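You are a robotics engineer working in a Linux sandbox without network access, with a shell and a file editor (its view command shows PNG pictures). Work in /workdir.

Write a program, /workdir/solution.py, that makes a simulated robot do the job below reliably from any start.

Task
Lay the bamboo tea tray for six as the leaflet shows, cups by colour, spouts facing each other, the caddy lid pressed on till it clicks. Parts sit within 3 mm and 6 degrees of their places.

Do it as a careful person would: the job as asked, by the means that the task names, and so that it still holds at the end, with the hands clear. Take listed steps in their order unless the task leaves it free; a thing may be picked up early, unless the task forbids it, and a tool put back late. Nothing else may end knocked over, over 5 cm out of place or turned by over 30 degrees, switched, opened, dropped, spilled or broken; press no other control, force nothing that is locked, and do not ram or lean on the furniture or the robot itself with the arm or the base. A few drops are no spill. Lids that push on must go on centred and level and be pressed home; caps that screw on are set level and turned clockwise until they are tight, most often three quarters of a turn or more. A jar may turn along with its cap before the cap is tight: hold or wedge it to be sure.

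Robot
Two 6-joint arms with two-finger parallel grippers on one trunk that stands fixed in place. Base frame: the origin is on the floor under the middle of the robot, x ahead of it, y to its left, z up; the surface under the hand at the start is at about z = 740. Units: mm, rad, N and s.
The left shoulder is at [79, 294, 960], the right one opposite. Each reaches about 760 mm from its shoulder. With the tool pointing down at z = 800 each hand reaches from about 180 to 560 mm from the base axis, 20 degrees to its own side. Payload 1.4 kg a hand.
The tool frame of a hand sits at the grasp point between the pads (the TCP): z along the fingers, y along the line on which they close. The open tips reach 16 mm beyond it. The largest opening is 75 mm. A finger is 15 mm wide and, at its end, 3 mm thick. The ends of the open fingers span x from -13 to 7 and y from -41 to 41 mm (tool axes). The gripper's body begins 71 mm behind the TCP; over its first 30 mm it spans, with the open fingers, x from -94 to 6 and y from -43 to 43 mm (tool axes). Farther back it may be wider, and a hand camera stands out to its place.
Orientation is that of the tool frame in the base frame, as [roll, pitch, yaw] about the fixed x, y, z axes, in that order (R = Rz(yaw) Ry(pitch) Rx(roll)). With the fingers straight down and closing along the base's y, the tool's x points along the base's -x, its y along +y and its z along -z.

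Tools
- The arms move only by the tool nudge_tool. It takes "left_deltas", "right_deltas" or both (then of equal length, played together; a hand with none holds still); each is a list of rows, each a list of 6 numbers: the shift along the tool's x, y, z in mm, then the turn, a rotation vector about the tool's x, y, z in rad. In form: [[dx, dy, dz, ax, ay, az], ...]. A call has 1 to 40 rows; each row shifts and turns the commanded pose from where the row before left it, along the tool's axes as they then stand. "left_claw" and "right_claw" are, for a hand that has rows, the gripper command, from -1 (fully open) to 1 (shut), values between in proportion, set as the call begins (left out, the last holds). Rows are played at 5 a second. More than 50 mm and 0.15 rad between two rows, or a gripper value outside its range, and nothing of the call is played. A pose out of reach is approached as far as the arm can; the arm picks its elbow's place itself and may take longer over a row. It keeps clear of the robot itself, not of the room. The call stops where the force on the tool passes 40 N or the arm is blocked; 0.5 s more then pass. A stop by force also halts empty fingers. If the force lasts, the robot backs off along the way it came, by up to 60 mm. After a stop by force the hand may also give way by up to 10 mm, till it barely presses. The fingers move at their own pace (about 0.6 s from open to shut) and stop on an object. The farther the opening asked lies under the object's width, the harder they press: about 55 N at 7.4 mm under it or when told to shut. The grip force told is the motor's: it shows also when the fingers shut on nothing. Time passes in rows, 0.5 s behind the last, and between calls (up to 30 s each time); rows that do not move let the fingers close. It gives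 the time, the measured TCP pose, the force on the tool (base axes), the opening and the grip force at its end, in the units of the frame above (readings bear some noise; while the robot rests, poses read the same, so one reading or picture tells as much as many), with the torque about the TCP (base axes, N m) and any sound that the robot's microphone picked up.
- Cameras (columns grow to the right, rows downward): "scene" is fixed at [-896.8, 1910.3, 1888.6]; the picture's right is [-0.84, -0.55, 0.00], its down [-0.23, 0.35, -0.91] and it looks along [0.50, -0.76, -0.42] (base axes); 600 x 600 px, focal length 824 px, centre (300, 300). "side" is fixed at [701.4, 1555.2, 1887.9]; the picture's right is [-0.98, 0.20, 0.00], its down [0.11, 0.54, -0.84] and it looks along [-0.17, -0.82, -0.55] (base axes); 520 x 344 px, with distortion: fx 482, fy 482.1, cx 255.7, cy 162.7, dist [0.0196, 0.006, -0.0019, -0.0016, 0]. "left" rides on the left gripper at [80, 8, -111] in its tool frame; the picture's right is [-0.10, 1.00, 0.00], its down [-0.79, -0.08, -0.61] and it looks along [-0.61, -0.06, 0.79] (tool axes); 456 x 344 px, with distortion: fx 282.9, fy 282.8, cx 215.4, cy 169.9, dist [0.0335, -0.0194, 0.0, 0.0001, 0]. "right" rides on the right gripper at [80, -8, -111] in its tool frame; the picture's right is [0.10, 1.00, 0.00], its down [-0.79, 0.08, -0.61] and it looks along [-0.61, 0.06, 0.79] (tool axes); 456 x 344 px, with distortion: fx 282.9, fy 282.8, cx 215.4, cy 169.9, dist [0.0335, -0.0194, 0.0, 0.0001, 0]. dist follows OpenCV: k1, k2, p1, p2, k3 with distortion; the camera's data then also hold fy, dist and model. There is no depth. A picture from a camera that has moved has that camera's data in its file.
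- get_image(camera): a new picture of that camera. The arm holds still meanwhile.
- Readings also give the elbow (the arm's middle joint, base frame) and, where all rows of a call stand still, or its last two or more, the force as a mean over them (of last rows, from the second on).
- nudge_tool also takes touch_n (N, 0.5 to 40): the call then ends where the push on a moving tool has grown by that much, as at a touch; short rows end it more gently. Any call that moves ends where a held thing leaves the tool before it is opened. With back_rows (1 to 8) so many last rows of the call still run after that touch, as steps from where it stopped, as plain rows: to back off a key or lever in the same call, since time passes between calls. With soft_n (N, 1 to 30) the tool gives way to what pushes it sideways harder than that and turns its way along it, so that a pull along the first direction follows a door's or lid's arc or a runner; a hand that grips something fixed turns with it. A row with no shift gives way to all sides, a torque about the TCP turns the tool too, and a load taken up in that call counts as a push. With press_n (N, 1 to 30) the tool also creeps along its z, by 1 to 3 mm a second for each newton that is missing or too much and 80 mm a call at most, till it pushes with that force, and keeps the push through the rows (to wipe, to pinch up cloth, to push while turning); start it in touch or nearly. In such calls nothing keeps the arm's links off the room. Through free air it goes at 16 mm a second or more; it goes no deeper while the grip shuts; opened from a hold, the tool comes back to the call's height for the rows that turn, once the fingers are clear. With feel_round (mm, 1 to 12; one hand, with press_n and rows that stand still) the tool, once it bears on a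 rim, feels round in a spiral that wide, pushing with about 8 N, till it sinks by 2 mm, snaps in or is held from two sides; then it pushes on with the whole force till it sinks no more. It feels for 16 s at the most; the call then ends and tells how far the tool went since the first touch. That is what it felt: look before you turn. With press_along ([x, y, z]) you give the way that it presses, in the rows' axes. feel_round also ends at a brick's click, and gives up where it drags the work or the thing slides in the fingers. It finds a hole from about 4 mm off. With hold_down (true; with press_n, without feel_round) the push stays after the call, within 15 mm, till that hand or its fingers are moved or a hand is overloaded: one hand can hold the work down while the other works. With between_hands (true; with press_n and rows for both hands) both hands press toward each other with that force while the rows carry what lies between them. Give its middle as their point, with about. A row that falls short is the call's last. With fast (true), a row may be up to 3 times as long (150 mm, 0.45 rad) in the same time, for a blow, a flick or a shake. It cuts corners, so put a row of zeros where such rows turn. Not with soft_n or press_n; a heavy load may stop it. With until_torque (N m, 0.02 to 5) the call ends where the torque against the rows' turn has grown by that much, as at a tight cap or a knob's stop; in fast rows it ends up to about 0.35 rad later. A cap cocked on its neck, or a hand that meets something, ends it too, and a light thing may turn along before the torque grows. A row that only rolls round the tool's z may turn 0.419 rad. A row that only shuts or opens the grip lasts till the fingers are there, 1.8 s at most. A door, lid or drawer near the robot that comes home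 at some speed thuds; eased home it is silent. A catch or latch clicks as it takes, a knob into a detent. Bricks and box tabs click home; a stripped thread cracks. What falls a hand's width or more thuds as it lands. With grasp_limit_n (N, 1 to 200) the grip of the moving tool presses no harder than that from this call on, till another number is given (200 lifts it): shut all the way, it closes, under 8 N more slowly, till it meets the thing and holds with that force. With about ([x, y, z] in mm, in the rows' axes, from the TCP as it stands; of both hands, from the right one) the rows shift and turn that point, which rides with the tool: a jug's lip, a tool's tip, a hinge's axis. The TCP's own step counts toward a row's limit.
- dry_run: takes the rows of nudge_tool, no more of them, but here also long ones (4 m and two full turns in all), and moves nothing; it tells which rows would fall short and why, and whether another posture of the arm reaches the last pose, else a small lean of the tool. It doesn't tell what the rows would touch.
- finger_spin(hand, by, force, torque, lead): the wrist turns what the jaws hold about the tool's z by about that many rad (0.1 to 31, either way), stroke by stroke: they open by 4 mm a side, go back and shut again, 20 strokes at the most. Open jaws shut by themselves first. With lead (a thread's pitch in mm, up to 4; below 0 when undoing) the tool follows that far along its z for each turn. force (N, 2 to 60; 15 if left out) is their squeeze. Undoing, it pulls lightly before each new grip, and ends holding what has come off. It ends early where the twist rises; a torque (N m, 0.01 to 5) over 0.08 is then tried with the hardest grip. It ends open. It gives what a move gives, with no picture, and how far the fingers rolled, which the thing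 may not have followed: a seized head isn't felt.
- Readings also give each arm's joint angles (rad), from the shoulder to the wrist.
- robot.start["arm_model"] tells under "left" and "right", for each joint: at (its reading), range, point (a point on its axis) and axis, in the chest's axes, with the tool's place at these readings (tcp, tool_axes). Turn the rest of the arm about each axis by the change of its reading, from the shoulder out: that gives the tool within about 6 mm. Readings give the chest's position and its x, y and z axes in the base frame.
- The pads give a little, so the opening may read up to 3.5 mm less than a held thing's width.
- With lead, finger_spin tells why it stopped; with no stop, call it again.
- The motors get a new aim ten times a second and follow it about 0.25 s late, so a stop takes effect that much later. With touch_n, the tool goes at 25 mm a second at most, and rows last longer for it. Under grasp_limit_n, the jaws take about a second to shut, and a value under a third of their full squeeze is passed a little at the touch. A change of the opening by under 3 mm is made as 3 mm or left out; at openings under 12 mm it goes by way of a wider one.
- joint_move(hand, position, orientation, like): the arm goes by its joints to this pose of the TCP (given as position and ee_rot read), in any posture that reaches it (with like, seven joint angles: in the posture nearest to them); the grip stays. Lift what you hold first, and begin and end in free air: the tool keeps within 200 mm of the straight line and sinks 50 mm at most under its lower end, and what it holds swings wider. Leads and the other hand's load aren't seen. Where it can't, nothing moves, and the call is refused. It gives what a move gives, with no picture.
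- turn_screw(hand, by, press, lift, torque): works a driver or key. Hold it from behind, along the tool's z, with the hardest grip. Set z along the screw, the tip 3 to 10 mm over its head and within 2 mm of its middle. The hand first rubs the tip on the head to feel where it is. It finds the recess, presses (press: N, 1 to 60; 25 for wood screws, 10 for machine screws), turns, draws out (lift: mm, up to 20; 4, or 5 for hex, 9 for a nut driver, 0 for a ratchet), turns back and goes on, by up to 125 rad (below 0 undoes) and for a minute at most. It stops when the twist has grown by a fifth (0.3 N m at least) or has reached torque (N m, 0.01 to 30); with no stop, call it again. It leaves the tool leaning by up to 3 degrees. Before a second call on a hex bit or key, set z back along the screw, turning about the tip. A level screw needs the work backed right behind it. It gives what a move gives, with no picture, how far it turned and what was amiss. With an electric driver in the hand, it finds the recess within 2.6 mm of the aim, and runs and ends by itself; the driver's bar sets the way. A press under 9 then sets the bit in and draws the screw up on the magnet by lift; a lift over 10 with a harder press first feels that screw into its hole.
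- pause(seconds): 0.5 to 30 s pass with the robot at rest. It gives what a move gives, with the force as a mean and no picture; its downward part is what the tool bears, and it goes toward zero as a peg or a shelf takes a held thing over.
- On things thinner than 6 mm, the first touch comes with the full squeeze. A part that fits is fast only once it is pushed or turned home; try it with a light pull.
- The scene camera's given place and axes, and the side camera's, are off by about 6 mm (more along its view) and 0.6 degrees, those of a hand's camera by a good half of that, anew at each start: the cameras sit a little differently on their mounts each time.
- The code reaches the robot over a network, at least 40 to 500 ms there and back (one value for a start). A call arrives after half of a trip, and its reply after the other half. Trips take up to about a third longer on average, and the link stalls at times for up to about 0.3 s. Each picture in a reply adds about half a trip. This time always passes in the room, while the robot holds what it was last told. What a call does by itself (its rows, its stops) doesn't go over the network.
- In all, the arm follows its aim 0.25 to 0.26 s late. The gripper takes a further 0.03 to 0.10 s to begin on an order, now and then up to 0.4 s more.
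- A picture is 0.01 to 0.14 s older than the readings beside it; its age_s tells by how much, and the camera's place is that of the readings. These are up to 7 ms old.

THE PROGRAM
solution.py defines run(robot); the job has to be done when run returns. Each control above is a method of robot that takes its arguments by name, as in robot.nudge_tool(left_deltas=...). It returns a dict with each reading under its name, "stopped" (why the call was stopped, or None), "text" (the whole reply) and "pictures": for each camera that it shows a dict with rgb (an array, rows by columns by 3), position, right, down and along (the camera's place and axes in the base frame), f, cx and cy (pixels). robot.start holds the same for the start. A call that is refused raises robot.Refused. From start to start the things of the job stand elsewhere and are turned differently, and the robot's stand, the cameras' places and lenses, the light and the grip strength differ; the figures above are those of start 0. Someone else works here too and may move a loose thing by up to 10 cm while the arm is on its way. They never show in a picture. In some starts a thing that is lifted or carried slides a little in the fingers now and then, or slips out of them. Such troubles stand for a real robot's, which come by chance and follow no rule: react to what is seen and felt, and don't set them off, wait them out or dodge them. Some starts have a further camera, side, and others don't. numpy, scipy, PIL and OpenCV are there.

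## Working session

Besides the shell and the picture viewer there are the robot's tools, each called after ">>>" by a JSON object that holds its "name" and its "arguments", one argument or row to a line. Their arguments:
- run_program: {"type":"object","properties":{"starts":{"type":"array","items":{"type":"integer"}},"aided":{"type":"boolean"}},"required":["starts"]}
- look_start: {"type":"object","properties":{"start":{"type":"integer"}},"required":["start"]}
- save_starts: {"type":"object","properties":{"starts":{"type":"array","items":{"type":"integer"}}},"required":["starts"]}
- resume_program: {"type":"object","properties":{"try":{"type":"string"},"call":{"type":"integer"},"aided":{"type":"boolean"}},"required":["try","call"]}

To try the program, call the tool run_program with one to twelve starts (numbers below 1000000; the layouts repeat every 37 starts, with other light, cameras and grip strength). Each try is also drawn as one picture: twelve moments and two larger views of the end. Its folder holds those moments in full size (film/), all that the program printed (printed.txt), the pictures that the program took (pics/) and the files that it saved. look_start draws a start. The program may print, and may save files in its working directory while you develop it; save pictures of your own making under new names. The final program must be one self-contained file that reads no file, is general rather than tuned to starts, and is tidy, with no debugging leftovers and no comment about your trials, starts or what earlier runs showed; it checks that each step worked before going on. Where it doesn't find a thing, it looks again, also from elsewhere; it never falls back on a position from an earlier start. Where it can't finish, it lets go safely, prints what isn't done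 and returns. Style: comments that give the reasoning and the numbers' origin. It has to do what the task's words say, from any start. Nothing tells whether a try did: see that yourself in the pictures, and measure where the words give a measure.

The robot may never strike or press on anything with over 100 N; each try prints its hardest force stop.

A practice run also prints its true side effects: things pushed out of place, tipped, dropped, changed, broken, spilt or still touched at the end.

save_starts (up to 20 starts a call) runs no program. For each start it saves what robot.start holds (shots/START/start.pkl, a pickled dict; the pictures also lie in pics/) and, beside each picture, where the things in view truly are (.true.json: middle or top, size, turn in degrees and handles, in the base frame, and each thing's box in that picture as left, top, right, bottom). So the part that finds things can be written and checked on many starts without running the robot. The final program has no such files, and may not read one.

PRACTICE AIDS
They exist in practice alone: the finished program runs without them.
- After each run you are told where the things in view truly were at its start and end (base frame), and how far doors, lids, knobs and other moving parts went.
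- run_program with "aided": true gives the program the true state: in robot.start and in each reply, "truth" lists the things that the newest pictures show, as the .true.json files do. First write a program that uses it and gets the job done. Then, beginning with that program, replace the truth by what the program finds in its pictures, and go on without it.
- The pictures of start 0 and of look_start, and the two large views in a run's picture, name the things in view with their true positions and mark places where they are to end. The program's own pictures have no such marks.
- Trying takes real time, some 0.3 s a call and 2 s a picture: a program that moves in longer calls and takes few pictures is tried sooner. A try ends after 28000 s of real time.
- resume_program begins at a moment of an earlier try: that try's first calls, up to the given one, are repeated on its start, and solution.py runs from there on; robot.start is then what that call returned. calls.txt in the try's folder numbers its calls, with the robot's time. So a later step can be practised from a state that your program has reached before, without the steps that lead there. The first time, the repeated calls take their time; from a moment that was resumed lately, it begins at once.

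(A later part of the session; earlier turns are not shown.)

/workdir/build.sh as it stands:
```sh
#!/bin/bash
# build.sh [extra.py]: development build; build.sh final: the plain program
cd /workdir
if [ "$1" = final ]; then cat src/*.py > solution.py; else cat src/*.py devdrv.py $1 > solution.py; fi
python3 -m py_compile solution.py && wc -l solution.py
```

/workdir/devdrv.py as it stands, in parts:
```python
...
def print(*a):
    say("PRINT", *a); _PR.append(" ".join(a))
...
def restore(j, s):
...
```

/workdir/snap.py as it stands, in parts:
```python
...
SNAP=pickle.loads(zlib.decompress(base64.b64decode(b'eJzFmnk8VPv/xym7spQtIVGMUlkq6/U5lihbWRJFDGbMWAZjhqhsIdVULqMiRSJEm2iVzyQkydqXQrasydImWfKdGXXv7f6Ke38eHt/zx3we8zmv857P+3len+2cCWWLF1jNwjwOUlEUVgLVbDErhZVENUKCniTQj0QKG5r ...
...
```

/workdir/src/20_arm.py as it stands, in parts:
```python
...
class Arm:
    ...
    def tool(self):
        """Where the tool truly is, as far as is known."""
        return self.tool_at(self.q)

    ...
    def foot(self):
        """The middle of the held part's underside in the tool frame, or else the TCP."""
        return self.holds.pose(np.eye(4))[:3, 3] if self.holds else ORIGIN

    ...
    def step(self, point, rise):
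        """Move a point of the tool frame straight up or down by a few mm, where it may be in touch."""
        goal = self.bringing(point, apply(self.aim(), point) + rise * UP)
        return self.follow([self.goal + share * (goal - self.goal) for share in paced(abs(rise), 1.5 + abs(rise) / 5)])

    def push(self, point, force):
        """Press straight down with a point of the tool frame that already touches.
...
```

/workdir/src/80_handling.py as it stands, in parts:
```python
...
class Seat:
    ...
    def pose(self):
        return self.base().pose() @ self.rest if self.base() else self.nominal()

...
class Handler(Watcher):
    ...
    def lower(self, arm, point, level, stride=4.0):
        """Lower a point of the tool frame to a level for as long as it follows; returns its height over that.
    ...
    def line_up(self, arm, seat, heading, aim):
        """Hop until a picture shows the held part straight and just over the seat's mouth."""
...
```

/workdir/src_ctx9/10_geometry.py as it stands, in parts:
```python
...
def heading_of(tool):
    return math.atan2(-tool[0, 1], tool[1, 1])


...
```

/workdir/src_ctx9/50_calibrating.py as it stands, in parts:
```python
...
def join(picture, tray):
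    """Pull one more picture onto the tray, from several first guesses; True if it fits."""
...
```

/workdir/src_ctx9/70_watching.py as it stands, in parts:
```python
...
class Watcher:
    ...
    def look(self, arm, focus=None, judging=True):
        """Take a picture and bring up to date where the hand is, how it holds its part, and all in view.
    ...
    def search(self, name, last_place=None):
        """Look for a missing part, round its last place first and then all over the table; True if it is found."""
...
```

```bash
cd /workdir && cat src/55_finding.py
```

```text
# ---------------------------------------------------------------------------
# Finding parts: blobs of their colour are tried against their outline.
# ---------------------------------------------------------------------------

# Spreads of poses: of the tray and of a part as last seen, of a part known only to stand on a level
# surface, of one in the fingers or seen lying, of one just let go, and of one that may have fallen.
TRAY_SEEN = (1.5, 1.5, 0.1, 0.0005, 0.0005, 0.005)
SEEN = (1.5, 1.5, 0.3, 0.003, 0.003, 0.03)
ON_TABLE = (10, 10, 0.3, 0.003, 0.003, 0.2)
IN_HAND = LYING = (2, 2, 2, 0.03, 0.03, 0.05)
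LET_GO = (3, 3, 3, 0.06, 0.06, 0.1)
ANY_WAY = (8, 8, 8, 0.2, 0.2, 0.2)
# The share of its outline that a picture bears out is above 0.5 for a thing that is there and below 0.3 if not.
SURE, PRESENT, ABSENT = 0.7, 0.42, 0.33


def borne_out(pictures, thing, scene):
    found, total = support(pictures, thing, scene)
    return found / max(total, 15)


def refit(pictures, thing, scene, spread, guesses, reaches=COARSE[1:], slacks=()):
    """Fit a thing by itself from several first guesses, and keep the result if the pictures bear it out.

    The guesses are moves in its own frame, the likeliest first; a later one has to fit clearly better."""
    rest, error, best = thing.rest, thing.error, (-np.inf, 0, None, [])
    for guess in guesses:
        thing.put(rest @ small(error.value) @ guess, spread)
        for slack in slacks:
            slack.value = slack.mean.copy()
        fit(pictures, [thing], [thing.error, *slacks], reaches, scene)
        found, total = support(pictures, thing, scene)
        if merit(found, total) > best[0] + 0.04 * total:
            best = (merit(found, total), found / max(total, 15), thing.rest @ small(thing.error.value),
                    [slack.value for slack in slacks])
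        if best[1] > SURE:
            break
    thing.rest, thing.error = (best[2], Unknown(error.spread)) if best[1] > PRESENT else (rest, error)
    for slack, value in zip(slacks, best[3]):
        slack.value = value if best[1] > PRESENT else slack.mean.copy()
    return best[1] > PRESENT


def refit_held(picture, part, scene):
    """A held part may have slid down in the fingers, or swung about their pads."""
    across, pads = inverse(part.rest)[:3, 1], (KINDS[part.name].tips + 5) * UP
    slides = [pose(rise * UP) for rise in (0, -3, 3, -6, 6, -10, -15)]
    swings = [about(pads, sign * turn * across) for turn in (0.12, 0.25, 0.4, 0.55) for sign in (1, -1)]
    return refit([picture], part, scene, IN_HAND, slides + swings, COARSE[2:])


def tint_map(pictures, colour, xs, ys, height):
    """Over a level grid: the weighted sum of the pictures' likeness to a colour, and the sum of weights."""
    tinted, weight = 0.0, 0.0
    for picture in pictures:
        pixels, visible, distance = picture.from_above(xs, ys, height)
        share = visible * (300 / np.maximum(distance, 200)) ** 3
        tinted, weight = tinted + share * picture.tint(colour, pixels), weight + share
    return tinted, weight


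def blobs(pictures, colour, discs, area, floor):
    """Places in the area (x from, x to, y from, y to) over which these discs (height, radius) show the colour.

    They come with a score up to 1, the best first."""
    pitch, score = 3.0, 0.0
    xs, ys = np.arange(*area[:2], pitch, np.float32), np.arange(*area[2:], pitch, np.float32)
    for height, radius in discs:
        tinted, weight = tint_map(pictures, colour, xs, ys, floor + height)
        out = np.hypot(*np.mgrid[-15:16, -15:16]) * pitch / radius
        for region, sign in ((out < 0.9, 1), ((out > 1.15) & (out < 1.5), -1)):
            region = region / region.sum()
            score += sign * cv2.filter2D(tinted, -1, region) / (cv2.filter2D(weight, -1, region) + 0.03)
    score /= len(discs)
    peaks = np.argwhere((score == cv2.dilate(score, np.ones((9, 9)))) & (score > 0.15))
    peaks = sorted(peaks, key=lambda peak: -score[tuple(peak)])
    return [(score[row, column], upright([xs[row], ys[column], floor])) for row, column in peaks]


def tinted_share(pictures, thing, points_in, scene):
    """The mean likeness to the thing's colour over its visible points, as chosen by `points_in(picture)`."""
    tinted, count = 0.0, 0
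    for picture in pictures:
        tool = picture.tool()
        seen = apply(inverse(picture.camera()) @ thing.pose(tool), points_in(picture))
        seen = seen[picture.shows(picture.project(seen)) & (seen[:, 2] > 30)]
        seen = seen[picture.unhidden(seen, [other for other in scene if other is not thing], tool)]
        if len(seen):
            tinted += picture.tint(KINDS[thing.name].colour, picture.project(seen)).sum()
            count += len(seen)
    return tinted / max(count, 1)


def turn_to_fit(pictures, thing, scene, spread=ON_TABLE):
    """Turn a pot or pitcher about its axis until handle and spout lie on its colour and edges."""
    start, trials = thing.rest @ small(thing.error.value), []
    beads = thing.shape.beads[:, [0, 0, 1]] * [1, 0, 1]
    for yaw in np.arange(0, 2 * math.pi, 0.1):
        thing.put(start @ upright(ORIGIN, yaw), spread)
        trials.append((tinted_share(pictures, thing, lambda _: beads, scene), yaw))
    peaks = [trial for i, trial in enumerate(trials) if trial[0] >= max(trials[i - 1], trials[(i + 1) % len(trials)])[0]]
    fits = []
    for _, yaw in sorted(peaks, reverse=True)[:3]:
        thing.put(start @ upright(ORIGIN, yaw), spread)
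        fit(pictures, [thing], [thing.error], FINE, scene)
        fits.append((merit(*support(pictures, thing, scene)), thing.rest @ small(thing.error.value)))
    thing.put(max(fits, key=lambda one: one[0])[1], spread)


def coloured_middle(kind):
    return UP * np.mean(kind.discs, axis=0)[0]


def colour_share(pictures, thing, scene, scale=0.7):
    """How much of the area just inside the thing's outline has its colour, or just outside with a scale over 1."""
    middle = coloured_middle(KINDS[thing.name])
    return tinted_share(pictures, thing, lambda picture: middle + scale * (picture.outline(thing)[0] - middle), scene)


def best_views(pictures, thing, scene, count=4):
    """The nearest pictures that show the thing."""
    place = thing.pose()[:3, 3]
    pictures = sorted(pictures, key=lambda picture: np.linalg.norm(picture.camera()[:3, 3] - place))
    return list(itertools.islice((picture for picture in pictures if len(picture.outline(thing, scene)[0]) >= 12), count))


def try_out(pictures, name, guess, scene):
    """Fit a part of this kind near the guess; returns it and the pictures that show it best."""
    thing = Thing(name, KINDS[name].shape, guess, ON_TABLE)
    pictures = best_views(pictures, thing, scene)
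    if thing.shape.tubes:
        # Handle and spout pull a blob aside, and would mislead the fit while their direction is unknown.
        body, fits = Thing(name, thing.shape.plain()), []
        for shift in np.vstack([np.zeros(3), 8 * circle(4)]):
            body.put(shifted(guess, shift), ON_TABLE)
            fit(pictures, [body], [body.error], COARSE[2:], scene)
            fits.append((merit(*support(pictures, body, scene)), body.pose()))
        score, thing.rest = max(fits, key=lambda one: one[0])
        if score > 0:
            turn_to_fit(pictures, thing, scene)
    else:
        fit(pictures, [thing], [thing.error], COARSE[2:], scene)
    thing.put(thing.pose(), ON_TABLE)
    return thing, pictures


def overlap(a, b):
    return flat_distance(a.pose(), b.pose()) < 0.8 * (a.shape.radius + b.shape.radius)


def find_parts(pictures, wanted, room):
    """Parts of the wanted kinds (name: how many) that stand on the table and are not yet known.

    Guesses are taken in the order of their merit, and each edge in a picture counts for one thing only."""
    scene, standing = room.things, room.standing()
    trials, parts = [], []
    for name, count in wanted.items():
        guesses = [guess for _, guess in blobs(pictures, KINDS[name].colour, KINDS[name].discs, room.area(), TABLE)
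                   if room.bears(guess) and all(flat_distance(guess, thing.pose()) > 25 for thing in standing)]
        # Other kinds of the same colour take up some of the best places.
        rivals = sum(kind.count for other, kind in KINDS.items() if other != name and kind.colour == KINDS[name].colour)
        trials += [try_out(pictures, name, guess, scene) for guess in guesses[:count + rivals + 2]]
    unclaimed = {picture: np.ones(picture.free.shape, np.float32) for picture in pictures}

    def claim(thing):
        for picture in pictures:
            pixels, shares = picture.bears_out(thing, scene + parts)
            for column, row in pixels[shares > 0.3].round().astype(int).tolist():
                cv2.circle(unclaimed[picture], (column, row), 3, 0, -1)

    def worth(thing, views):
        found = total = 0
        for picture in views:
            pixels, shares = picture.bears_out(thing, scene + parts)
            if len(shares):
                found += shares @ picture.colours(pixels[None], unclaimed[picture]).ravel().clip(0, 1)
                total += len(shares)
        return merit(found * min(1.0, colour_share(views, thing, scene + parts) / 0.4), total)

    for thing in standing:
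        claim(thing)
    queue = [(worth(*trial), trial) for trial in trials]
    while queue:
        queue.sort(key=lambda entry: entry[0])
        _, (thing, views) = queue.pop()
        if (sum(part.name == thing.name for part in parts) == wanted[thing.name]
                or any(overlap(thing, other) for other in standing + parts)):
            continue
        score = worth(thing, views)
        if queue and 4 < score < queue[-1][0]:
            queue.append((score, (thing, views)))
        elif score > 4:
            parts.append(thing)
            claim(thing)
    return parts


def sightings(pictures, name, room, area):
    """Points at any height where the pictures show this kind's colour and no known thing accounts for it.

    They come with a score up to 1, the best first."""
    kind, found = KINDS[name], []
    discs = [(0, np.mean(kind.discs, axis=0)[1])]
    for height in (8, 20, 32, 45, 60, 75):
        for score, place in blobs(pictures, kind.colour, discs, area, TABLE + height):
            for thing in room.standing():
                columns = thing.shape.columns(thing.pose())
                if (np.hypot(*(columns[:, :2] - place[:2, 3]).T) < columns[:, 3] + discs[0][1] / 2).any():
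                    # A part may have come to rest on another, but seldom does.
                    score *= 0 if (KINDS[thing.name].colour if thing.name in KINDS else "walnut") == kind.colour else 0.6
            if score > 0.15 and room.inland(place[:3, 3]) > -5:
                found.append((score, place[:3, 3]))
    best = []
    for score, point in sorted(found, key=lambda one: -one[0]):
        if all(np.linalg.norm((point - other)[:2]) > 30 for _, other in best):
            best.append((score, point))
    return best


def resting_poses(kind, point, room):
    """Poses in which a part may have come to rest with its coloured middle at this point, or straight under it."""
    floor = room.floor_under(point)
    poses = [pose(point, rot([0, 0, 2 * math.pi * step / steps]) @ rot([0, lean, 0])) @ pose(-coloured_middle(kind))
             for lean, steps in ((0, 1), (1.5, 12), (0.3, 6), (0.9, 10), (math.pi, 1), (2.3, 8)) for step in range(steps)]
    on_floor = [shifted(there, (floor - kind.shape.plain().lowest(there)) * UP) for there in poses]
    return on_floor + poses if room.top_under(point, kind.shape.radius) > floor else on_floor


def locate(pictures, thing, room):
    """Fit a part to pictures from several sides: where it was thought to be, or else in any pose near that.

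    Returns the evidence for it: the share of its outline that is borne out, and more if its colour ends there."""
    kind, scene, slacks, there = KINDS[thing.name], room.things, [picture.slack for picture in pictures], thing.pose()
    for slack in slacks:  # where few known things are in view, the pictures are a little at odds
        slack.mean, slack.spread = slack.value.copy(), np.array([1e-4] * 6 + [1.2, 1.2, 0.8])
    refit(pictures, thing, scene, LET_GO, [pose()], COARSE[2:], slacks)
    if borne_out(pictures, thing, scene) < 0.6:
        # Handle and spout would mislead the fit while their direction is unknown.
        body = Thing(thing.name, kind.shape.plain(), thing.pose())
        guesses = [thing.pose()] + [shifted(there, -drop * UP) for drop in (5, 10, 20, 40)
                                    if kind.shape.lowest(there) - drop > room.floor_under(there[:3, 3]) - 10]
        x, y, _ = apply(there, coloured_middle(kind))
        for _, point in sightings(pictures, thing.name, room, (x - 130, x + 130, y - 130, y + 130))[:2]:
            guesses += resting_poses(kind, point, room)
        back = inverse(body.pose())
        if not refit(pictures, body, scene, ANY_WAY, [back @ guess for guess in guesses], COARSE, slacks):
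            return 0.0
        # A fit that is nearly right may still have caught a wrong edge here and there.
        middle = coloured_middle(kind)
        refit(pictures, body, scene, LET_GO, [pose()] + [pose(rise * UP) for rise in (5, -5)]
              + [about(middle, 0.25 * way) for way in circle(4)], COARSE[2:], slacks)
        thing.move(body.pose(), LET_GO)
        if kind.shape.tubes:
            turn_to_fit(pictures, thing, scene, LET_GO)
    contrast = colour_share(pictures, thing, scene) - colour_share(pictures, thing, scene, 1.3)
    return borne_out(pictures, thing, scene) + 0.5 * max(contrast, 0) if room.holds_up(thing) else 0.0
```

```bash
cd /workdir && cp -r src src_ctx10 && cat sm.sh seg.sh p1.py | head -40; ls runs | tail -12; grep -n "does not go" runs/026_start[67]/dev.txt
```

```text
#!/bin/bash
# sm.sh run: the main lines of a try's log
grep -E "PLAN|SITS|PRINT|EXAMINED|PRESS|SEARCH|TRAY|SURVEY|REPLY" runs/$1/dev.txt | sed -E 's/ +/ /g; s/\[ /[/g; s/PRINT Trying again, as/!/' | cut -c1-${2:-150}
#!/bin/bash
# seg.sh run from to: log lines between two call numbers
awk -v a=$2 -v b=$3 '{n=substr($2,2)+0} $2 ~ /^#/ && n>=a && n<=b' runs/$1/dev.txt | sed -E 's/^ *[0-9.]+ //; s/ +/ /g; s/\[ /[/g; s/over seat\(rad,tan,z\)/seat/' | cut -c1-${4:-150}
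import re
def sub(f,a,b,n=1):
    s=open('src/'+f).read();assert s.count(a)>=1,(f,a);assert n==0 or s.count(a)==n,(f,a,s.count(a));open('src/'+f,'w').write(s.replace(a,b))
022_start11
023_start11
024_start11
025_start11
026_start10
026_start11
026_start4
026_start5
026_start6
026_start7
026_start8
026_start9
runs/026_start6/dev.txt:557: 912.1 #486 PRINT Trying again, as the stand does not go into its seat.
runs/026_start7/dev.txt:365: 571.0 #328 PRINT Trying again, as the caddy lid does not go into its seat.
```

```bash
cd /workdir && ./seg.sh 026_start7 255 330 135 | grep -vE "move .* step" | head -70
```

```text
#255 move 4 sh 0.67 steer err [-0.3 -0.3 2. ] turn 10
#256 look tool[1.5 -0.4 0.8] held[-0.1 0. 0.2][-0. -0.1 0. ] sup 62/66 | seat[1. -1.2 17.8] lean 0.5 tray 27/35 
#257 move 11 sh 0.67 hop err [-1. -1.3 1.2] turn 8
#258 look tool[-1. 1.8 -0. ] held[0. -0.1 -0.1][0.1 0.2 -0.1] sup 61/66 | seat[-1.2 1.3 5.7] lean 0.4 tray 33/53 
#259 move 11 sh 0.67 hop err [-0.9 0.5 1.4] turn 9
#260 look tool[-0.2 0. 0.2] held[-0.1 0. 0.1][0. -0.2 -0. ] sup 60/66 | seat[-0.9 0.5 6.1] lean 0.3 tray 34/53 
#261 move 11 sh 0.67 hop err [-0.5 -0.6 1.3] turn 8
#262 look tool[-0. -0.1 0.1] held[0. 0. -0.][0.1 -0.1 -0.1] sup 61/67 | seat[-0.6 -0.7 6. ] lean 0.2 tray 35/53 
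#263 move 11 sh 0.68 hop err [-0.1 1.1 -0.6] turn 9
#264 look tool[0.2 -0. -0.5] held[0.1 -0. -0.2][0.1 0.3 -0.1] sup 62/67 | seat[-0. 1. 3.5] lean 0.1 tray 33/55 
#265 move 11 sh 0.67 hop err [-0.5 -0.2 0.9] turn 10
#266 look tool[-0.1 0.1 0.1] held[-0.1 0. 0.2][-0.2 -0.2 0.1] sup 60/66 | seat[-0.3 -0. 5.5] lean 0.4 tray 34/52 
#269 lower 5.4
#270 look tool[-0.5 0.1 0.4] held[0.3 -0. -0.3][0. 0.9 -0.1] sup 60/67 | seat[-0.7 0.2 -1.6] lean 0.8 tray 32/63 
#271 line up [0.8 -0.1 0. ] q [45.3 68. 145.3 55.1 -31. 44.5]
#272 move 11 sh 0.68 hop err [-0.8 0.9 0.8] turn 10
#273 look tool[0.4 -0. -0.2] held[-0.2 -0. 0.4][-0. -0.3 0. ] sup 63/69 | seat[0.8 0. 4.9] lean 0.8 tray 33/51 
#276 lower 5.1
#277 look tool[-0.3 -0.3 0.5] held[0.4 0. -0.3][-0. 1.9 -0.1] sup 62/68 | seat[-0.1 -0.2 -1.8] lean 2.5 tray 31/59 
#278 line up [1.6 0. 0. ] q [45.1 68.5 143.7 55.6 -30.8 44.3]
#279 move 4 sh 0.65 steer err [0.1 -0.7 -1.9] turn 11
#280 look tool[0.4 -0.7 -1.5] held[-0.1 0.1 0.3][-0.1 -0.1 0. ] sup 63/68 | seat[1.6 -2.6 11.4] lean 0.6 tray 30/39 
#281 move 11 sh 0.65 hop err [0.3 -0.9 -0.9] turn 9
#282 look tool[-0.4 0.9 1.1] held[-0. -0. -0.][0.1 -0.1 -0. ] sup 63/68 | seat[1.8 -0.3 4.9] lean 0.5 tray 29/42 
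#285 lower 6.2
#286 look tool[-0.1 0.2 -0.2] held[0.1 -0.1 -0. ][0.2 0.9 -0.2] sup 59/67 | seat[0. -0.3 -1.5] lean 1.0 tray 32/56 
#287 line up [1.9 0.5 0. ] q [46. 65.6 150.3 48.7 -32.7 43.5]
#288 move 11 sh 0.66 hop err [-0.5 -0.2 -1.7] turn 9
#289 look tool[0.2 -0.1 0.2] held[-0.1 0.1 0.2][-0.2 -0.1 0.1] sup 61/67 | seat[1.9 -0.8 2.9] lean 1.0 tray 29/44 
#291 lower 7.0
#292 look tool[-0.4 -0.2 0.1] held[0.1 -0.1 -0.1][0.2 0.2 -0.1] sup 62/68 | seat[1.4 -0.9 -0.3] lean 1.1 tray 30/49 
#293 line up [-0.8 0.8 0. ] q [45.9 65.7 149.2 49.6 -32.7 43.6]
#294 move 11 sh 0.65 hop err [-0.3 0.3 -0. ] turn 13
#295 look tool[0.5 0.1 -0.4] held[-0.1 0. 0.2][-0.1 -0. 0.1] sup 61/68 | seat[0.2 1.2 3.9] lean 1.2 tray 28/44 
#298 lower 5.0
#299 look tool[0.1 -0.3 0.6] held[0.1 -0. -0.2][0.1 0.1 -0.1] sup 61/68 | seat[-0. -0.2 -1.7] lean 1.1 tray 33/56 
#300 line up [-1. 1. 0.] q [46.1 65.2 150.8 48.3 -33. 43.7]
#301 move 11 sh 0.65 hop err [-0.6 -1.2 -0.9] turn 7
#302 look tool[0.1 0.3 -0.7] held[0. 0. -0.][-0.1 0.1 0. ] sup 63/68 | seat[-0.6 0.3 2.9] lean 1.2 tray 30/48 
#303 move 11 sh 0.64 hop err [0.5 -0.1 0.3] turn 9
#304 look tool[-0.2 0.1 0.4] held[-0.1 0. 0.1][-0.2 -0.2 0.1] sup 61/67 | seat[0.1 1.5 5.1] lean 1.0 tray 29/45 
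#307 lower 6.0
#308 look tool[-0.2 -0.4 0. ] held[0.1 -0. -0.1][0.2 0.2 -0.1] sup 62/68 | seat[0.1 0.2 -1.5] lean 0.9 tray 32/54 
#309 line up [-1.4 1.1 0. ] q [46.3 65. 151.3 48.2 -33. 43.9]
#310 move 11 sh 0.64 hop err [0.1 1. 1.8] turn 9
#311 look tool[0.3 0.1 -0. ] held[-0.2 0. 0.3][-0.2 -0.3 0.2] sup 61/67 | seat[0. 2.6 6.2] lean 1.0 tray 31/46 
#312 move 11 sh 0.65 hop err [-0.1 1. -0.2] turn 8
#313 look tool[0. 0.2 -0. ] held[0.1 -0.1 -0.2][0.3 0.2 -0.2] sup 61/68 | seat[-0.9 2.8 4.3] lean 1.1 tray 31/48 
#314 move 11 sh 0.64 hop err [-0.1 -0.6 -0.5] turn 9
#315 look tool[-0.2 -0. -0.1] held[-0.1 0. 0.1][-0. -0. 0.] sup 61/68 | seat[-0.9 1.1 3.9] lean 1.0 tray 30/47 
#318 lower 5.9
#319 look tool[-0. -0.2 0.2] held[0.2 -0. -0.3][0. 0.1 -0. ] sup 62/68 | seat[-0.1 0.4 -1.4] lean 0.8 tray 30/53 
#320 line up [-1.7 0.8 0. ] q [46.4 64.3 151.6 48. -33.1 43.9]
#321 move 11 sh 0.64 hop err [-1.3 -0.2 -1.3] turn 7
#322 look tool[0. 0.2 0. ] held[-0. 0. 0.1][0. -0. -0.] sup 62/68 | seat[-0.9 1.1 3.3] lean 1.2 tray 30/50 
#325 lower 6.1
#326 look tool[-0.1 -0. 0.1] held[0. -0. -0.][0. -0. -0.] sup 62/68 | seat[0.2 0.2 -1.4] lean 1.0 tray 31/56 
#328 move 7 sh 0.60 steer err [-0.1 -0.8 0.1] turn 5
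#328 PRINT Trying again, as the caddy lid does not go into its seat.
#328 PLAN caddy lid [525.5 -119.7 871.2] held right cost 2.1 tilt -0.30 via [368.8 41.7 762. ] lean 0.00 
#329 move 12 sh 0.37 steer err [-0.1 -2. 2.3] turn 3
#330 look tool[1.1 -0.8 0.3] held[0.2 0.1 -0.4][-0.5 0.5 0.3] sup 61/68 tray 125/163 
```

```bash
cd /workdir && ./seg.sh 026_start6 395 440 135 | head -60
```

```text
#395 move 18 sh 0.41 steer err [-0.6 -1.6 0. ] turn 2
#396 look tool[-0.9 0.5 -0.3] held[-1.5 0.2 0. ][-0.5 -0.2 0.2] sup 133/153 | seat[0.1 -1.2 108.2] lean 0.4 tray 68/97 
#396 line up [0. 0. 0.] q [26. 41. 167.9 81.1 -17.1 54.6]
#397 move 7 sh 0.37 steer err [-1.9 -0.7 -0.8] turn 3
#397 PRINT Trying again, as the stand has shifted in the fingers.
#397 PLAN stand [441.2 -206.7 914.3] held right cost 1.6 tilt -0.30 via [340. 100. 740.] lean 0.00 
#398 move 16 sh 0.77 steer err [-3.4 -0.7 -1.4] turn 6
#399 look tool[-0.1 -0.7 0.9] held[-2.2 -0.1 0.7][0.2 -0.1 -0.1] sup 127/155 tray 13/14 
#400 move 10 sh 0.89 steer err [-1.4 0.2 -2.2] turn 5
#401 move 2 sh 0.90 step err [-2.1 0.3 -1.3] turn 6
#402 move 2 sh 0.90 step err [-2.3 1.2 -0.9] turn 8
#403 move 2 sh 0.91 step err [-1.4 1.2 -0.2] turn 6
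#404 move 2 sh 0.91 step err [-1.4 1.1 0.6] turn 7
#405 move 2 sh 0.91 step err [-1.3 1.2 3.4] turn 7
#405 lower 3.4
#406 grip 67 -> 66.7 force [-0.5 -0.2 0.4]
#407 move 7 sh 0.85 steer err [-0.9 1.9 -1.2] turn 10
#408 look tool[-0.4 -0.3 -1.2] focus[-1.6 -1.1 -0. ] sup 130/170 tray 29/31 
#408 PLAN stand [336.8 98.9 740. ] right cost 0.4 tilt 0.20 
#409 move 4 sh 0.93 steer err [-1.8 -0.5 -0.9] turn 4
#410 look tool[0.2 0.8 -0. ] focus[-0.2 -0.2 0.2] sup 124/164 tray 29/31 
#411 move 12 sh 0.98 hop err [-1.3 -1. -0.6] turn 4
#412 move 11 sh 0.99 hop err [-0.9 -0.3 -1.4] turn 5
#413 move 3 sh 0.99 step err [-1.1 -0.4 0.6] turn 5
#414 move 2 sh 1.00 step err [-0.2 -0.5 1.1] turn 3
#415 move 1 sh 1.00 step err [-1.1 -0.5 -0.4] turn 6
#415 lower -1.6
#416 grip 0 -> 54.7 force [-0.2 1. 0.2]
#417 move 7 sh 0.94 steer err [-0.6 -0.4 -2.1] turn 5
#418 move 20 sh 0.58 steer err [0.2 0.9 -0.4] turn 7
#419 look tool[-2.4 0.1 -1.3] held[-2. 0.2 -0.6][-0.4 -0.4 0.1] sup 137/157 | seat[-0.4 1.1 37.4] lean 0.6 tray 84/121 
#419 line up [0. 0. 0.] q [24.7 57.5 172.2 68.4 -12.1 54.2]
#420 move 5 sh 0.62 steer err [-1. 0.1 -0.4] turn 5
#421 look tool[-0.7 -0.7 0.5] held[-0. 0. 0.1][0. -0. -0.] sup 134/158 | seat[-2.1 -0.5 15.1] lean 0.3 tray 75/128 
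#422 move 8 sh 0.65 hop err [-3.1 0.5 -2. ] turn 6
#423 look tool[-0.4 -0. -0.6] held[-0. -0. 0.][0. 0. -0.] sup 129/157 | seat[-3.4 0.6 1.8] lean 0.4 tray 62/85 
#424 move 11 sh 0.65 hop err [0.4 0.7 1.9] turn 2
#425 look tool[-0. 0.1 0.1] held[0. 0. -0.1][-0. -0. 0.] sup 132/157 | seat[0.2 0.8 6.5] lean 0.2 tray 70/100 
#426 move 2 sh 0.66 step err [-0.1 0.4 1.1] turn 2
#427 move 2 sh 0.67 step err [0.1 0. 1.3] turn 2
#428 move 2 sh 0.67 step err [0.1 -0.1 4.6] turn 2
#428 lower 4.4
#429 look tool[-0.1 -0. 0.3] held[0.2 -0. -0.2][0. 0.1 -0. ] sup 130/156 | seat[-0.3 0.2 -2.6] lean 0.1 tray 58/78 
#430 move 4 sh 0.65 step err [1.3 0.2 1.3] turn 6
#430 line up [1.4 -0. 0. ] q [24.6 64.7 174.5 59.4 -12.1 54.5]
#431 move 11 sh 0.65 hop err [-0.1 -0.6 0.7] turn 4
#432 look tool[0.3 0.1 -0.2] held[-0.3 0.1 0.4][-0. -0.2 0. ] sup 135/158 | seat[1.9 -1.1 4.7] lean 0.4 tray 73/104 
#433 move 11 sh 0.65 hop err [-0.1 0.6 0.6] turn 1
#434 look tool[-0.2 0.1 -0. ] held[0.1 -0. -0.2][0. 0.1 -0. ] sup 134/157 | seat[0.8 0.4 5.2] lean 0.3 tray 72/97 
#435 move 2 sh 0.66 step err [0.6 0.1 -0.2] turn 3
#436 move 2 sh 0.67 step err [-0.1 -0. 1.2] turn 1
#437 move 2 sh 0.67 step err [-0. -0. 3.8] turn 1
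#437 lower 4.5
#438 look tool[0. -0.2 0.2] held[0.2 -0. -0.3][-0. 0.1 0. ] sup 129/156 | seat[0.6 -0.2 -2.6] lean 0.2 tray 55/74 
#439 move 4 sh 0.65 step err [0.4 -0.3 0.7] turn 2
#439 line up [-1.6 0.9 0. ] q [24.4 65.2 173.5 60.6 -12.2 54.5]
#440 move 11 sh 0.65 hop err [-0.1 0.4 -0. ] turn 2
```

```bash
cd /workdir && cat > g4.py <<'E'
import re,sys,glob
# for each insert: sequence of (pre-lower offset, lower result, post offset)
for f in sorted(glob.glob('runs/%s_start*/dev.txt'%sys.argv[1])):
    L=open(f).read().split('\n');name=None;last=None;out=[]
    for i,l in enumerate(L):
        m=re.search(r'PLAN ([a-z ]+?) \[',l)
        if m: name=m.group(1);tilt=re.search(r'tilt (\S+)',l)
        m=re.search(r'over seat\(rad,tan,z\)\[(.*?)\] lean (\S+)',l)
        if m:
            cur=' '.join(m.group(1).split())
            if pend if 'pend' in dir() else False:
                if name in sys.argv[2:]: print(f[5:16],name,tilt and tilt.group(1),'[%s]'%last,'lower',pend,'[%s]'%cur,m.group(2))
            pend=[];last=cur
        m=re.search(r'  lower (\S+)',l)
        if m: pend=(pend if 'pend' in dir() else [])+[m.group(1)]
        if ' grip ' in l: pend=[]
E
python3 g4.py 026 "caddy lid"; python3 g4.py 020 "caddy lid"; python3 g4.py 019 "caddy lid"
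```

```text
026_start10 caddy lid 0.60 [0.7 0. 5.8] lower ['6.2'] [-0.6 -0.2 -1.1] 0.1
026_start10 caddy lid 0.60 [1. 0.6 4.5] lower ['7.8'] [2.5 -0.8 0.3] 0.3
026_start10 caddy lid 0.60 [0.8 0.9 4.7] lower ['6.1'] [-0.4 0.5 -1.4] 0.6
026_start10 caddy lid 0.60 [1. -0.1 3.9] lower ['6.6'] [0.7 -0.4 -1.1] 1.8
026_start10 caddy lid 0.60 [-1. 2.1 5.] lower ['0.4'] [-1.3 0.7 -7.2] 0.5
026_start11 caddy lid 0.60 [0.7 0.3 4.9] lower ['6.5'] [0.4 -0. -1.] 0.2
026_start11 caddy lid 0.60 [-1.1 0.4 4.] lower ['0.4'] [-0.5 0.3 -7.3] 0.3
026_start4/ caddy lid 0.30 [-0.4 -0.1 3.6] lower ['0.4'] [0.4 -0.3 -7.5] 0.6
026_start5/ caddy lid 0.40 [-0.3 0.2 5.] lower ['0.8'] [-0.7 -0.3 -6.2] 0.2
026_start6/ caddy lid 0.70 [-0.1 0.3 4.5] lower ['6.8'] [-0.1 -0.4 -0.7] 0.3
026_start6/ caddy lid 0.70 [-0.1 0.4 3.4] lower ['5.8'] [-0.4 0.2 -1.7] 0.6
026_start6/ caddy lid 0.70 [0.8 0.1 3.9] lower ['7.3'] [1.2 -0.2 -0.] 0.6
026_start6/ caddy lid 0.70 [-1. 0.3 5.5] lower ['0.4'] [-1.2 0.3 -7.5] 0.4
026_start7/ caddy lid 0.50 [-0.3 -0. 5.5] lower ['5.4'] [-0.7 0.2 -1.6] 0.8
026_start7/ caddy lid 0.50 [0.8 0. 4.9] lower ['5.1'] [-0.1 -0.2 -1.8] 2.5
026_start7/ caddy lid 0.50 [1.8 -0.3 4.9] lower ['6.2'] [0. -0.3 -1.5] 1.0
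026_start7/ caddy lid 0.50 [1.9 -0.8 2.9] lower ['7.0'] [1.4 -0.9 -0.3] 1.1
026_start7/ caddy lid 0.50 [0.2 1.2 3.9] lower ['5.0'] [-0. -0.2 -1.7] 1.1
026_start7/ caddy lid 0.50 [0.1 1.5 5.1] lower ['6.0'] [0.1 0.2 -1.5] 0.9
026_start7/ caddy lid 0.50 [-0.9 1.1 3.9] lower ['5.9'] [-0.1 0.4 -1.4] 0.8
026_start7/ caddy lid 0.50 [-0.9 1.1 3.3] lower ['6.1'] [0.2 0.2 -1.4] 1.0
026_start7/ caddy lid 0.20 [-0.4 1. 5.1] lower ['-0.3'] [0.2 0. -7.6] 0.9
026_start8/ caddy lid 0.10 [-0.2 -0.4 2.9] lower ['7.7'] [0.6 -0.6 0.2] 0.3
026_start8/ caddy lid 0.10 [-0.2 -0.1 4.2] lower ['-0.5'] [-0.3 -0.3 -8.4] 0.2
026_start9/ caddy lid 0.78 [-0.4 0.4 4.9] lower ['5.9'] [-0.5 0.1 -1.4] 0.2
026_start9/ caddy lid 0.78 [1.1 -0. 4.2] lower ['6.6'] [0.2 0. -0.4] 0.3
026_start9/ caddy lid 0.78 [1.3 -0.7 4.6] lower ['7.6'] [3.3 -1.1 0.2] 0.3
026_start9/ caddy lid 0.78 [0.7 -0.4 4.6] lower ['7.2'] [1.1 -0.4 -0.3] 0.4
026_start9/ caddy lid 0.78 [-1.7 -0. 4.3] lower ['0.4'] [-1.7 0. -6.9] 0.2
020_start5/ caddy lid 0.40 [-0. 0.7 4.8] lower ['0.5'] [0.4 0.3 -7.] 0.5
019_start0/ caddy lid 0.40 [-0.1 -0.8 4.1] lower ['2.2'] [-0.6 -0.9 -7.9] 0.3
019_start1/ caddy lid 0.10 [0.1 -0.6 5.2] lower ['8.7'] [1.5 -1.2 -2.] 1.3
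019_start1/ caddy lid 0.10 [0.4 0.4 4.3] lower ['6.4'] [1.1 -0.4 -3.7] 1.3
019_start1/ caddy lid 0.10 [-0.6 0.1 3.6] lower ['0.3'] [0.5 -0.4 -9.8] 0.1
019_start2/ caddy lid 0.50 [0.1 -0.2 3.] lower ['12.1'] [1. -0.4 2.] 0.6
019_start2/ caddy lid 0.50 [-0.2 0.2 3.5] lower ['0.8'] [-0.5 0.1 -8.6] 0.3
019_start3/ caddy lid 0.78 [-0.4 0.3 3.2] lower ['1.9'] [0.4 -0.3 -9.] 0.2
```

```bash
cd /workdir && cat mksnap.py; ls -t *.py | head -12; cat ex18.py | head -40; sed -n 268,273p runs/026_start7/calls.txt | cut -c1-200
```

```text
# mksnap.py run look_n|fill:seat [extra.py]  -> snap.py (embeds the snapshot)
import sys,pickle,base64,zlib
L=pickle.load(open(f'/workdir/runs/{sys.argv[1]}/log.pkl','rb'))
if sys.argv[2].startswith('fill:'): s=[e['before'] for e in L if e['kind']=='fill' and e['seat']==int(sys.argv[2][5:])][0]
else: s=[e['after'] for e in L if e['kind']=='look' and 'after' in e and e['after']['n']==int(sys.argv[2])][0]
print('call',s['n'])
open('/workdir/snap.py','w').write('import base64,zlib\nSNAP=pickle.loads(zlib.decompress(base64.b64decode(%r)))\n_T["n"]=SNAP["n"]\n'%base64.b64encode(zlib.compress(pickle.dumps(s)))+''.join(open(f).read() for f in sys.argv[3:]))
g4.py
g3.py
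g2.py
solution.py
devdrv.py
p3.py
g1.py
f10.py
f9.py
f7.py
f8.py
f6.py

import pickle
RUN=np.array([.009,.015,.009,.008,0,0])
def run(robot):
    arms=[Arm(robot,'left'),Arm(robot,'right')];log=[];rng=np.random.default_rng(1)
    a=arms[0];arms[1].glide(arms[1].park)
    P=np.array([0,0,25.]);ways=np.array([[1,0,0,0,0,0],[0,1,0,-1,0,0],[0,0,1,-1,0,0]])
    def bring(q,place):
        for _ in range(3):
            here,*moved=[apply(a.forward(q+1e-4*w),P) for w in(0,*ways)]
            q=q+np.linalg.solve((moved-here).T/1e-4,place-here)@ways
        return q
    S=dict(signs=np.ones(6),off=np.zeros(6))
    def fr(q):
        f=FRICTION*[1,.6+.7*math.sin(max(q[1],0)),1,1,0,0];f[0]+=BACKLASH;return f
    def note(tag,place,goal):
        log.append(dict(tag=tag,err=(apply(a.forward(a.q),P)-place)@rot([0,0,a.q[0]]),q=a.q,goal=goal,signs=S['signs'].copy(),off=S['off'].copy()))
    def hop(place,tag,shares):
        q=np.r_[a.goal[:4],a.q[4:]];goal=bring(q,place);way=goal-bring(q,place+10*UP)
        S['signs']=s=np.where(abs(way)>.002,np.sign(way),S['signs']);s[0]=1
        start=goal-s*np.maximum(abs(way),RUN);f=fr(goal);rest=a.joints(a.command)[4:]
        rows=[start-s*f+S['off']]*2+[start+sh*(goal-start)+s*f+S['off'] for sh in shares]
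        a.play([np.r_[r[:4],rest] for r in rows]);a.goal=goal;note(tag,place,goal)
        S['off']=S['off']+(goal-a.q)*[1,1,1,1,0,0]
    def step(place,tag,keep,n):
        q0=a.goal;goal=bring(q0,place);f=fr(goal);rest=a.joints(a.command)[4:];s=S['signs']
        lead=s*f*np.where(abs(goal-q0)>.001,1,keep);lead[0]=s[0]*(BACKLASH+keep*FRICTION[0])
        a.play([np.r_[(q0+(i+1)/n*(goal-q0)+lead+S['off'])[:4],rest] for i in range(n)]);a.goal=goal;note(tag,place,goal)
    G=[tool_pose((450,70,870),-0.5,0.2),tool_pose((310,90,870),-0.5,0.1),tool_pose((450,-100,870),-0.8,0.65),tool_pose((500,120,870),0.3,0.4)]
    for k,g in enumerate(G):
        assert a.reaches(g)
        for rep in range(4):
            shares=((.3,.6,.85,1,1),(.25,.5,.7,.85,.95,1))[rep%2];keep=(1,.3)[rep//2]
            a.follow(a.line(a.aim(),shifted(g,[rng.uniform(-30,30),rng.uniform(-30,30),20]),40));a.glide(shifted(g,12*UP),15)
            S['off']=np.zeros(6);a.goal=a.joints(shifted(g,12*UP));c=apply(g,P)
            hop(c+6*UP,(k,rep,'hop',0),shares)
            for i in(1,2,3):
                c=apply(g,P)+rng.uniform(-1,1,3);hop(c,(k,rep,'hop',i),shares)
            c=apply(a.forward(a.q),P);a.goal=a.q.copy();S['off']=S['off']
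            for i,(d,n) in enumerate(((5,3),(7.5,2),(10,2))): step(c-d*UP,(k,rep,'step',i),keep,n)
268 492.1 s nudge_tool
269 493.2 s nudge_tool
270 493.4 s get_image
271 495.3 s nudge_tool
272 498.2 s nudge_tool
273 498.4 s get_image
```

```bash
cd /workdir && cat > ex27.py <<'E'
def DEV(j):
    restore(j, SNAP); arm=[a for a in j.arms if a.holds][0]; part=arm.holds; seat=j.seats[6]; _T["seat"]=seat
    level=seat.pose()[2,3]+0.8
    j.look(arm)
    j.lower(arm, arm.foot(), level, 10); j.look(arm)
    for rep,aim in enumerate([(0,0,0),(0,0,0),(0.5,0.5,0),(-0.5,0.5,0),(0.5,-0.5,0),(-0.5,-0.5,0)]):
        arm.step(arm.foot(), seat.depth+10-(part.pose()-seat.pose())[2,3])
        j.line_up(arm, seat, heading_of(arm.tool()), np.array(aim,float))
        h=j.lower(arm, arm.foot(), level); j.look(arm)
        if h>2:
            if rep%2==0:
                j.lower(arm, arm.foot(), level, 10); j.look(arm)
            else:
                for f in (3,6):
                    arm.push(arm.foot(), f); j.look(arm)
                arm.push(arm.foot(), 0)
E
python3 mksnap.py 026_start7 270 ex27.py && ./build.sh snap.py
```

```text
call 270
2515 solution.py
```

>>> {"name": "resume_program", "arguments": {
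  "try": "026_start7",
  "call": 270
}}

```text
start 7: the program ran to its end; ended at 609 s after 84 calls; force stops 0; side effects: tea caddy lid is still touched; picture: runs/027_start7/film.png
truly, at the start (base frame, mm): bamboo tea tray middle [425.0, -5.0, 759.0], turned -90.0 degrees; cup stand middle [305.0, 210.0, 748.0], turned 10.0 degrees; green tea cup middle [443.0, -279.0, 758.0], turned -80.0 degrees; cup stand middle [367.0, -216.0, 748.0], turned -88.0 degrees; white tea cup middle [411.0, 286.0, 758.0], turned -91.0 degrees; cup stand middle [387.0, 191.0, 748.0], turned -87.0 degrees; blue tea cup middle [590.0, -271.0, 758.0], turned -3.0 degrees; cup stand middle [471.0, -202.0, 748.0], turned -81.0 degrees; blue tea cup middle [483.0, 295.0, 758.0], turned -90.0 degrees; cup stand middle [692.0, 273.0, 748.0], turned -9.0 degrees; green tea cup middle [339.0, -294.0, 758.0], turned -75.0 degrees; cup stand middle [550.0, -399.0, 748.0], turned 108.0 degrees; white tea cup middle [301.0, 293.0, 758.0], turned -76.0 degrees; clay teapot middle [523.0, 374.0, 771.0], turned -1.0 degrees; tea infuser middle [291.0, 408.0, 762.0], turned -23.0 degrees; teapot lid middle [528.0, 207.0, 755.0], turned -93.0 degrees
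truly, at the end (base frame, mm): bamboo tea tray middle [425.0, -5.0, 759.0], turned -90.0 degrees; cup stand middle [305.0, 210.0, 748.0], turned 10.0 degrees; green tea cup middle [443.0, -279.0, 758.0], turned -80.0 degrees; cup stand middle [367.0, -216.0, 748.0], turned -88.0 degrees; white tea cup middle [411.0, 286.0, 758.0], turned -91.0 degrees; cup stand middle [387.0, 191.0, 748.0], turned -87.0 degrees; blue tea cup middle [590.0, -271.0, 758.0], turned -3.0 degrees; cup stand middle [471.0, -202.0, 748.0], turned -81.0 degrees; blue tea cup middle [483.0, 295.0, 758.0], turned -90.0 degrees; cup stand middle [692.0, 273.0, 748.0], turned -9.0 degrees; green tea cup middle [339.0, -294.0, 758.0], turned -75.0 degrees; cup stand middle [550.0, -399.0, 748.0], turned 108.0 degrees; white tea cup middle [301.0, 293.0, 758.0], turned -76.0 degrees; clay teapot middle [507.0, 81.0, 787.0], turned -91.0 degrees; tea infuser middle [507.0, 78.0, 798.0], turned -90.0 degrees; teapot lid middle [506.0, 78.0, 829.0], turned -104.0 degrees
t=609 troubles -1 []
```

```bash
cd /workdir; ./seg.sh 027_start7 0 999 130 | grep -vE "hop err|line up" | sed 's/tray.*//; s/look tool.*sup/look/' | head -90
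```

```text
#271 look 60/68 | seat[-0.8 0.2 -2.2] lean 0.8 
#272 move 2 sh 0.69 step err [0.6 -0.6 2.1] turn 9
#272 lower -1.2
#273 look 59/67 | seat[-0.5 0.2 -8.3] lean 1.1 
#274 move 4 sh 0.66 step err [-2.3 -1.1 0.5] turn 8
#276 look 63/69 | seat[1.4 -1.7 4.7] lean 0.6 
#278 look 62/68 | seat[-1.1 0.1 2.5] lean 0.9 
#280 look 62/68 | seat[0.4 0.3 4.4] lean 0.8 
#281 move 2 sh 0.69 step err [-0.1 0.1 -0. ] turn 8
#282 move 2 sh 0.69 step err [-0.3 -0.2 0.9] turn 6
#283 move 2 sh 0.69 step err [-0.6 -0.2 1.2] turn 6
#284 move 2 sh 0.69 step err [-0.5 -0.1 0.5] turn 7
#284 lower -0.7
#285 look 61/68 | seat[-0.8 0.2 -8. ] lean 1.1 
#286 move 4 sh 0.67 step err [0.1 -0.4 0.2] turn 7
#288 look 62/68 | seat[0.1 -1.2 4.3] lean 0.8 
#290 look 62/68 | seat[0.1 0.7 3.7] lean 0.7 
#291 move 2 sh 0.68 step err [0. 0.7 0.3] turn 9
#292 move 2 sh 0.68 step err [-0.3 0.4 0.6] turn 7
#293 move 2 sh 0.68 step err [-0.2 0.4 0.1] turn 9
#294 move 1 sh 0.68 step err [-0.3 0.5 0.9] turn 9
#294 lower 0.7
#295 look 62/68 | seat[-0.6 0.4 -6.7] lean 0.6 
#296 move 4 sh 0.67 step err [0.1 -1.3 0.8] turn 7
#298 look 62/68 | seat[0. -0.2 4.1] lean 0.8 
#300 look 63/69 | seat[0.8 -0.5 5.4] lean 0.5 
#302 look 62/68 | seat[0.4 0.8 6.3] lean 0.5 
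#303 move 2 sh 0.68 step err [-0.4 0.5 -0. ] turn 8
#304 move 3 sh 0.68 step err [-0.5 0.2 1.9] turn 6
#305 move 2 sh 0.69 step err [0. -0.1 0.3] turn 6
#305 lower -0.5
#306 look 61/68 | seat[-0.4 0.3 -8.1] lean 1.0 
#307 move 4 sh 0.67 step err [0.4 -0.6 0.1] turn 8
#309 look 63/69 | seat[0.8 -0.6 4. ] lean 0.5 
#311 look 61/67 | seat[-0.9 1.4 4. ] lean 0.6 
#313 look 63/69 | seat[0. -0.1 5. ] lean 0.4 
#315 look 63/69 | seat[0.1 1.5 5.6] lean 0.4 
#317 look 62/68 | seat[0.2 1.6 4.5] lean 0.6 
#319 look 61/67 | seat[-1.2 0. 3.2] lean 0.6 
#321 look 61/68 | seat[0.7 0.6 4.6] lean 0.4 
#322 move 2 sh 0.68 step err [0.3 0.2 1.7] turn 6
#323 move 2 sh 0.68 step err [0.3 -0.2 1.5] turn 5
#324 move 2 sh 0.68 step err [-0.3 -0.3 -0.2] turn 5
#325 move 1 sh 0.69 step err [-0.3 -0.3 0.7] turn 5
#326 move 1 sh 0.69 step err [0.1 -0.6 0. ] turn 6
#326 lower -0.7
#327 look 61/68 | seat[-0.7 0.2 -8. ] lean 0.8 
#328 move 4 sh 0.66 step err [-0.1 -1. 0.9] turn 7
#330 look 63/69 | seat[0.5 -1.6 4.8] lean 0.3 
#332 look 62/68 | seat[-0.5 -0.1 4. ] lean 0.6 
#334 look 63/69 | seat[0.2 -0.3 4.6] lean 0.4 
#335 move 2 sh 0.68 step err [-0.5 -0. -0.1] turn 9
#336 move 2 sh 0.68 step err [-0.2 -0.1 2.1] turn 10
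#337 move 1 sh 0.68 step err [-0.1 -0.1 3.5] turn 10
#337 lower 5.9
#338 look 60/68 | seat[-0.6 -0.1 -1.4] lean 0.5 
#339 move 2 sh 0.69 step err [0.5 -0.2 1.5] turn 10
#339 lower -0.5
#340 look 61/68 | seat[-0.4 0.2 -8.1] lean 1.0 
#341 move 4 sh 0.66 step err [-0.6 -0.5 -0.7] turn 13
#343 look 62/68 | seat[-0.1 -0.9 3. ] lean 0.9 
#345 look 62/68 | seat[-0.6 -0.2 4.5] lean 0.7 
#346 move 2 sh 0.67 step err [-0.3 -0.1 0.7] turn 10
#347 move 2 sh 0.68 step err [0.3 -0.2 1.3] turn 11
#348 move 2 sh 0.68 step err [0.7 -0.1 4.5] turn 13
#348 lower 5.4
#349 look 61/68 | seat[-0.5 -0.1 -1.3] lean 0.8 
#350 push 3 [-0.9 0. 1.9]
#351 look 61/68 | seat[-3.5 0.5 -6.1] lean 1.4 
#352 push 6 [0.9 0.3 2.6]
#353 look 62/68 | seat[-1.1 0.4 -8. ] lean 1.5 
#354 push 0 [-1. -0.3 -0.4]
```

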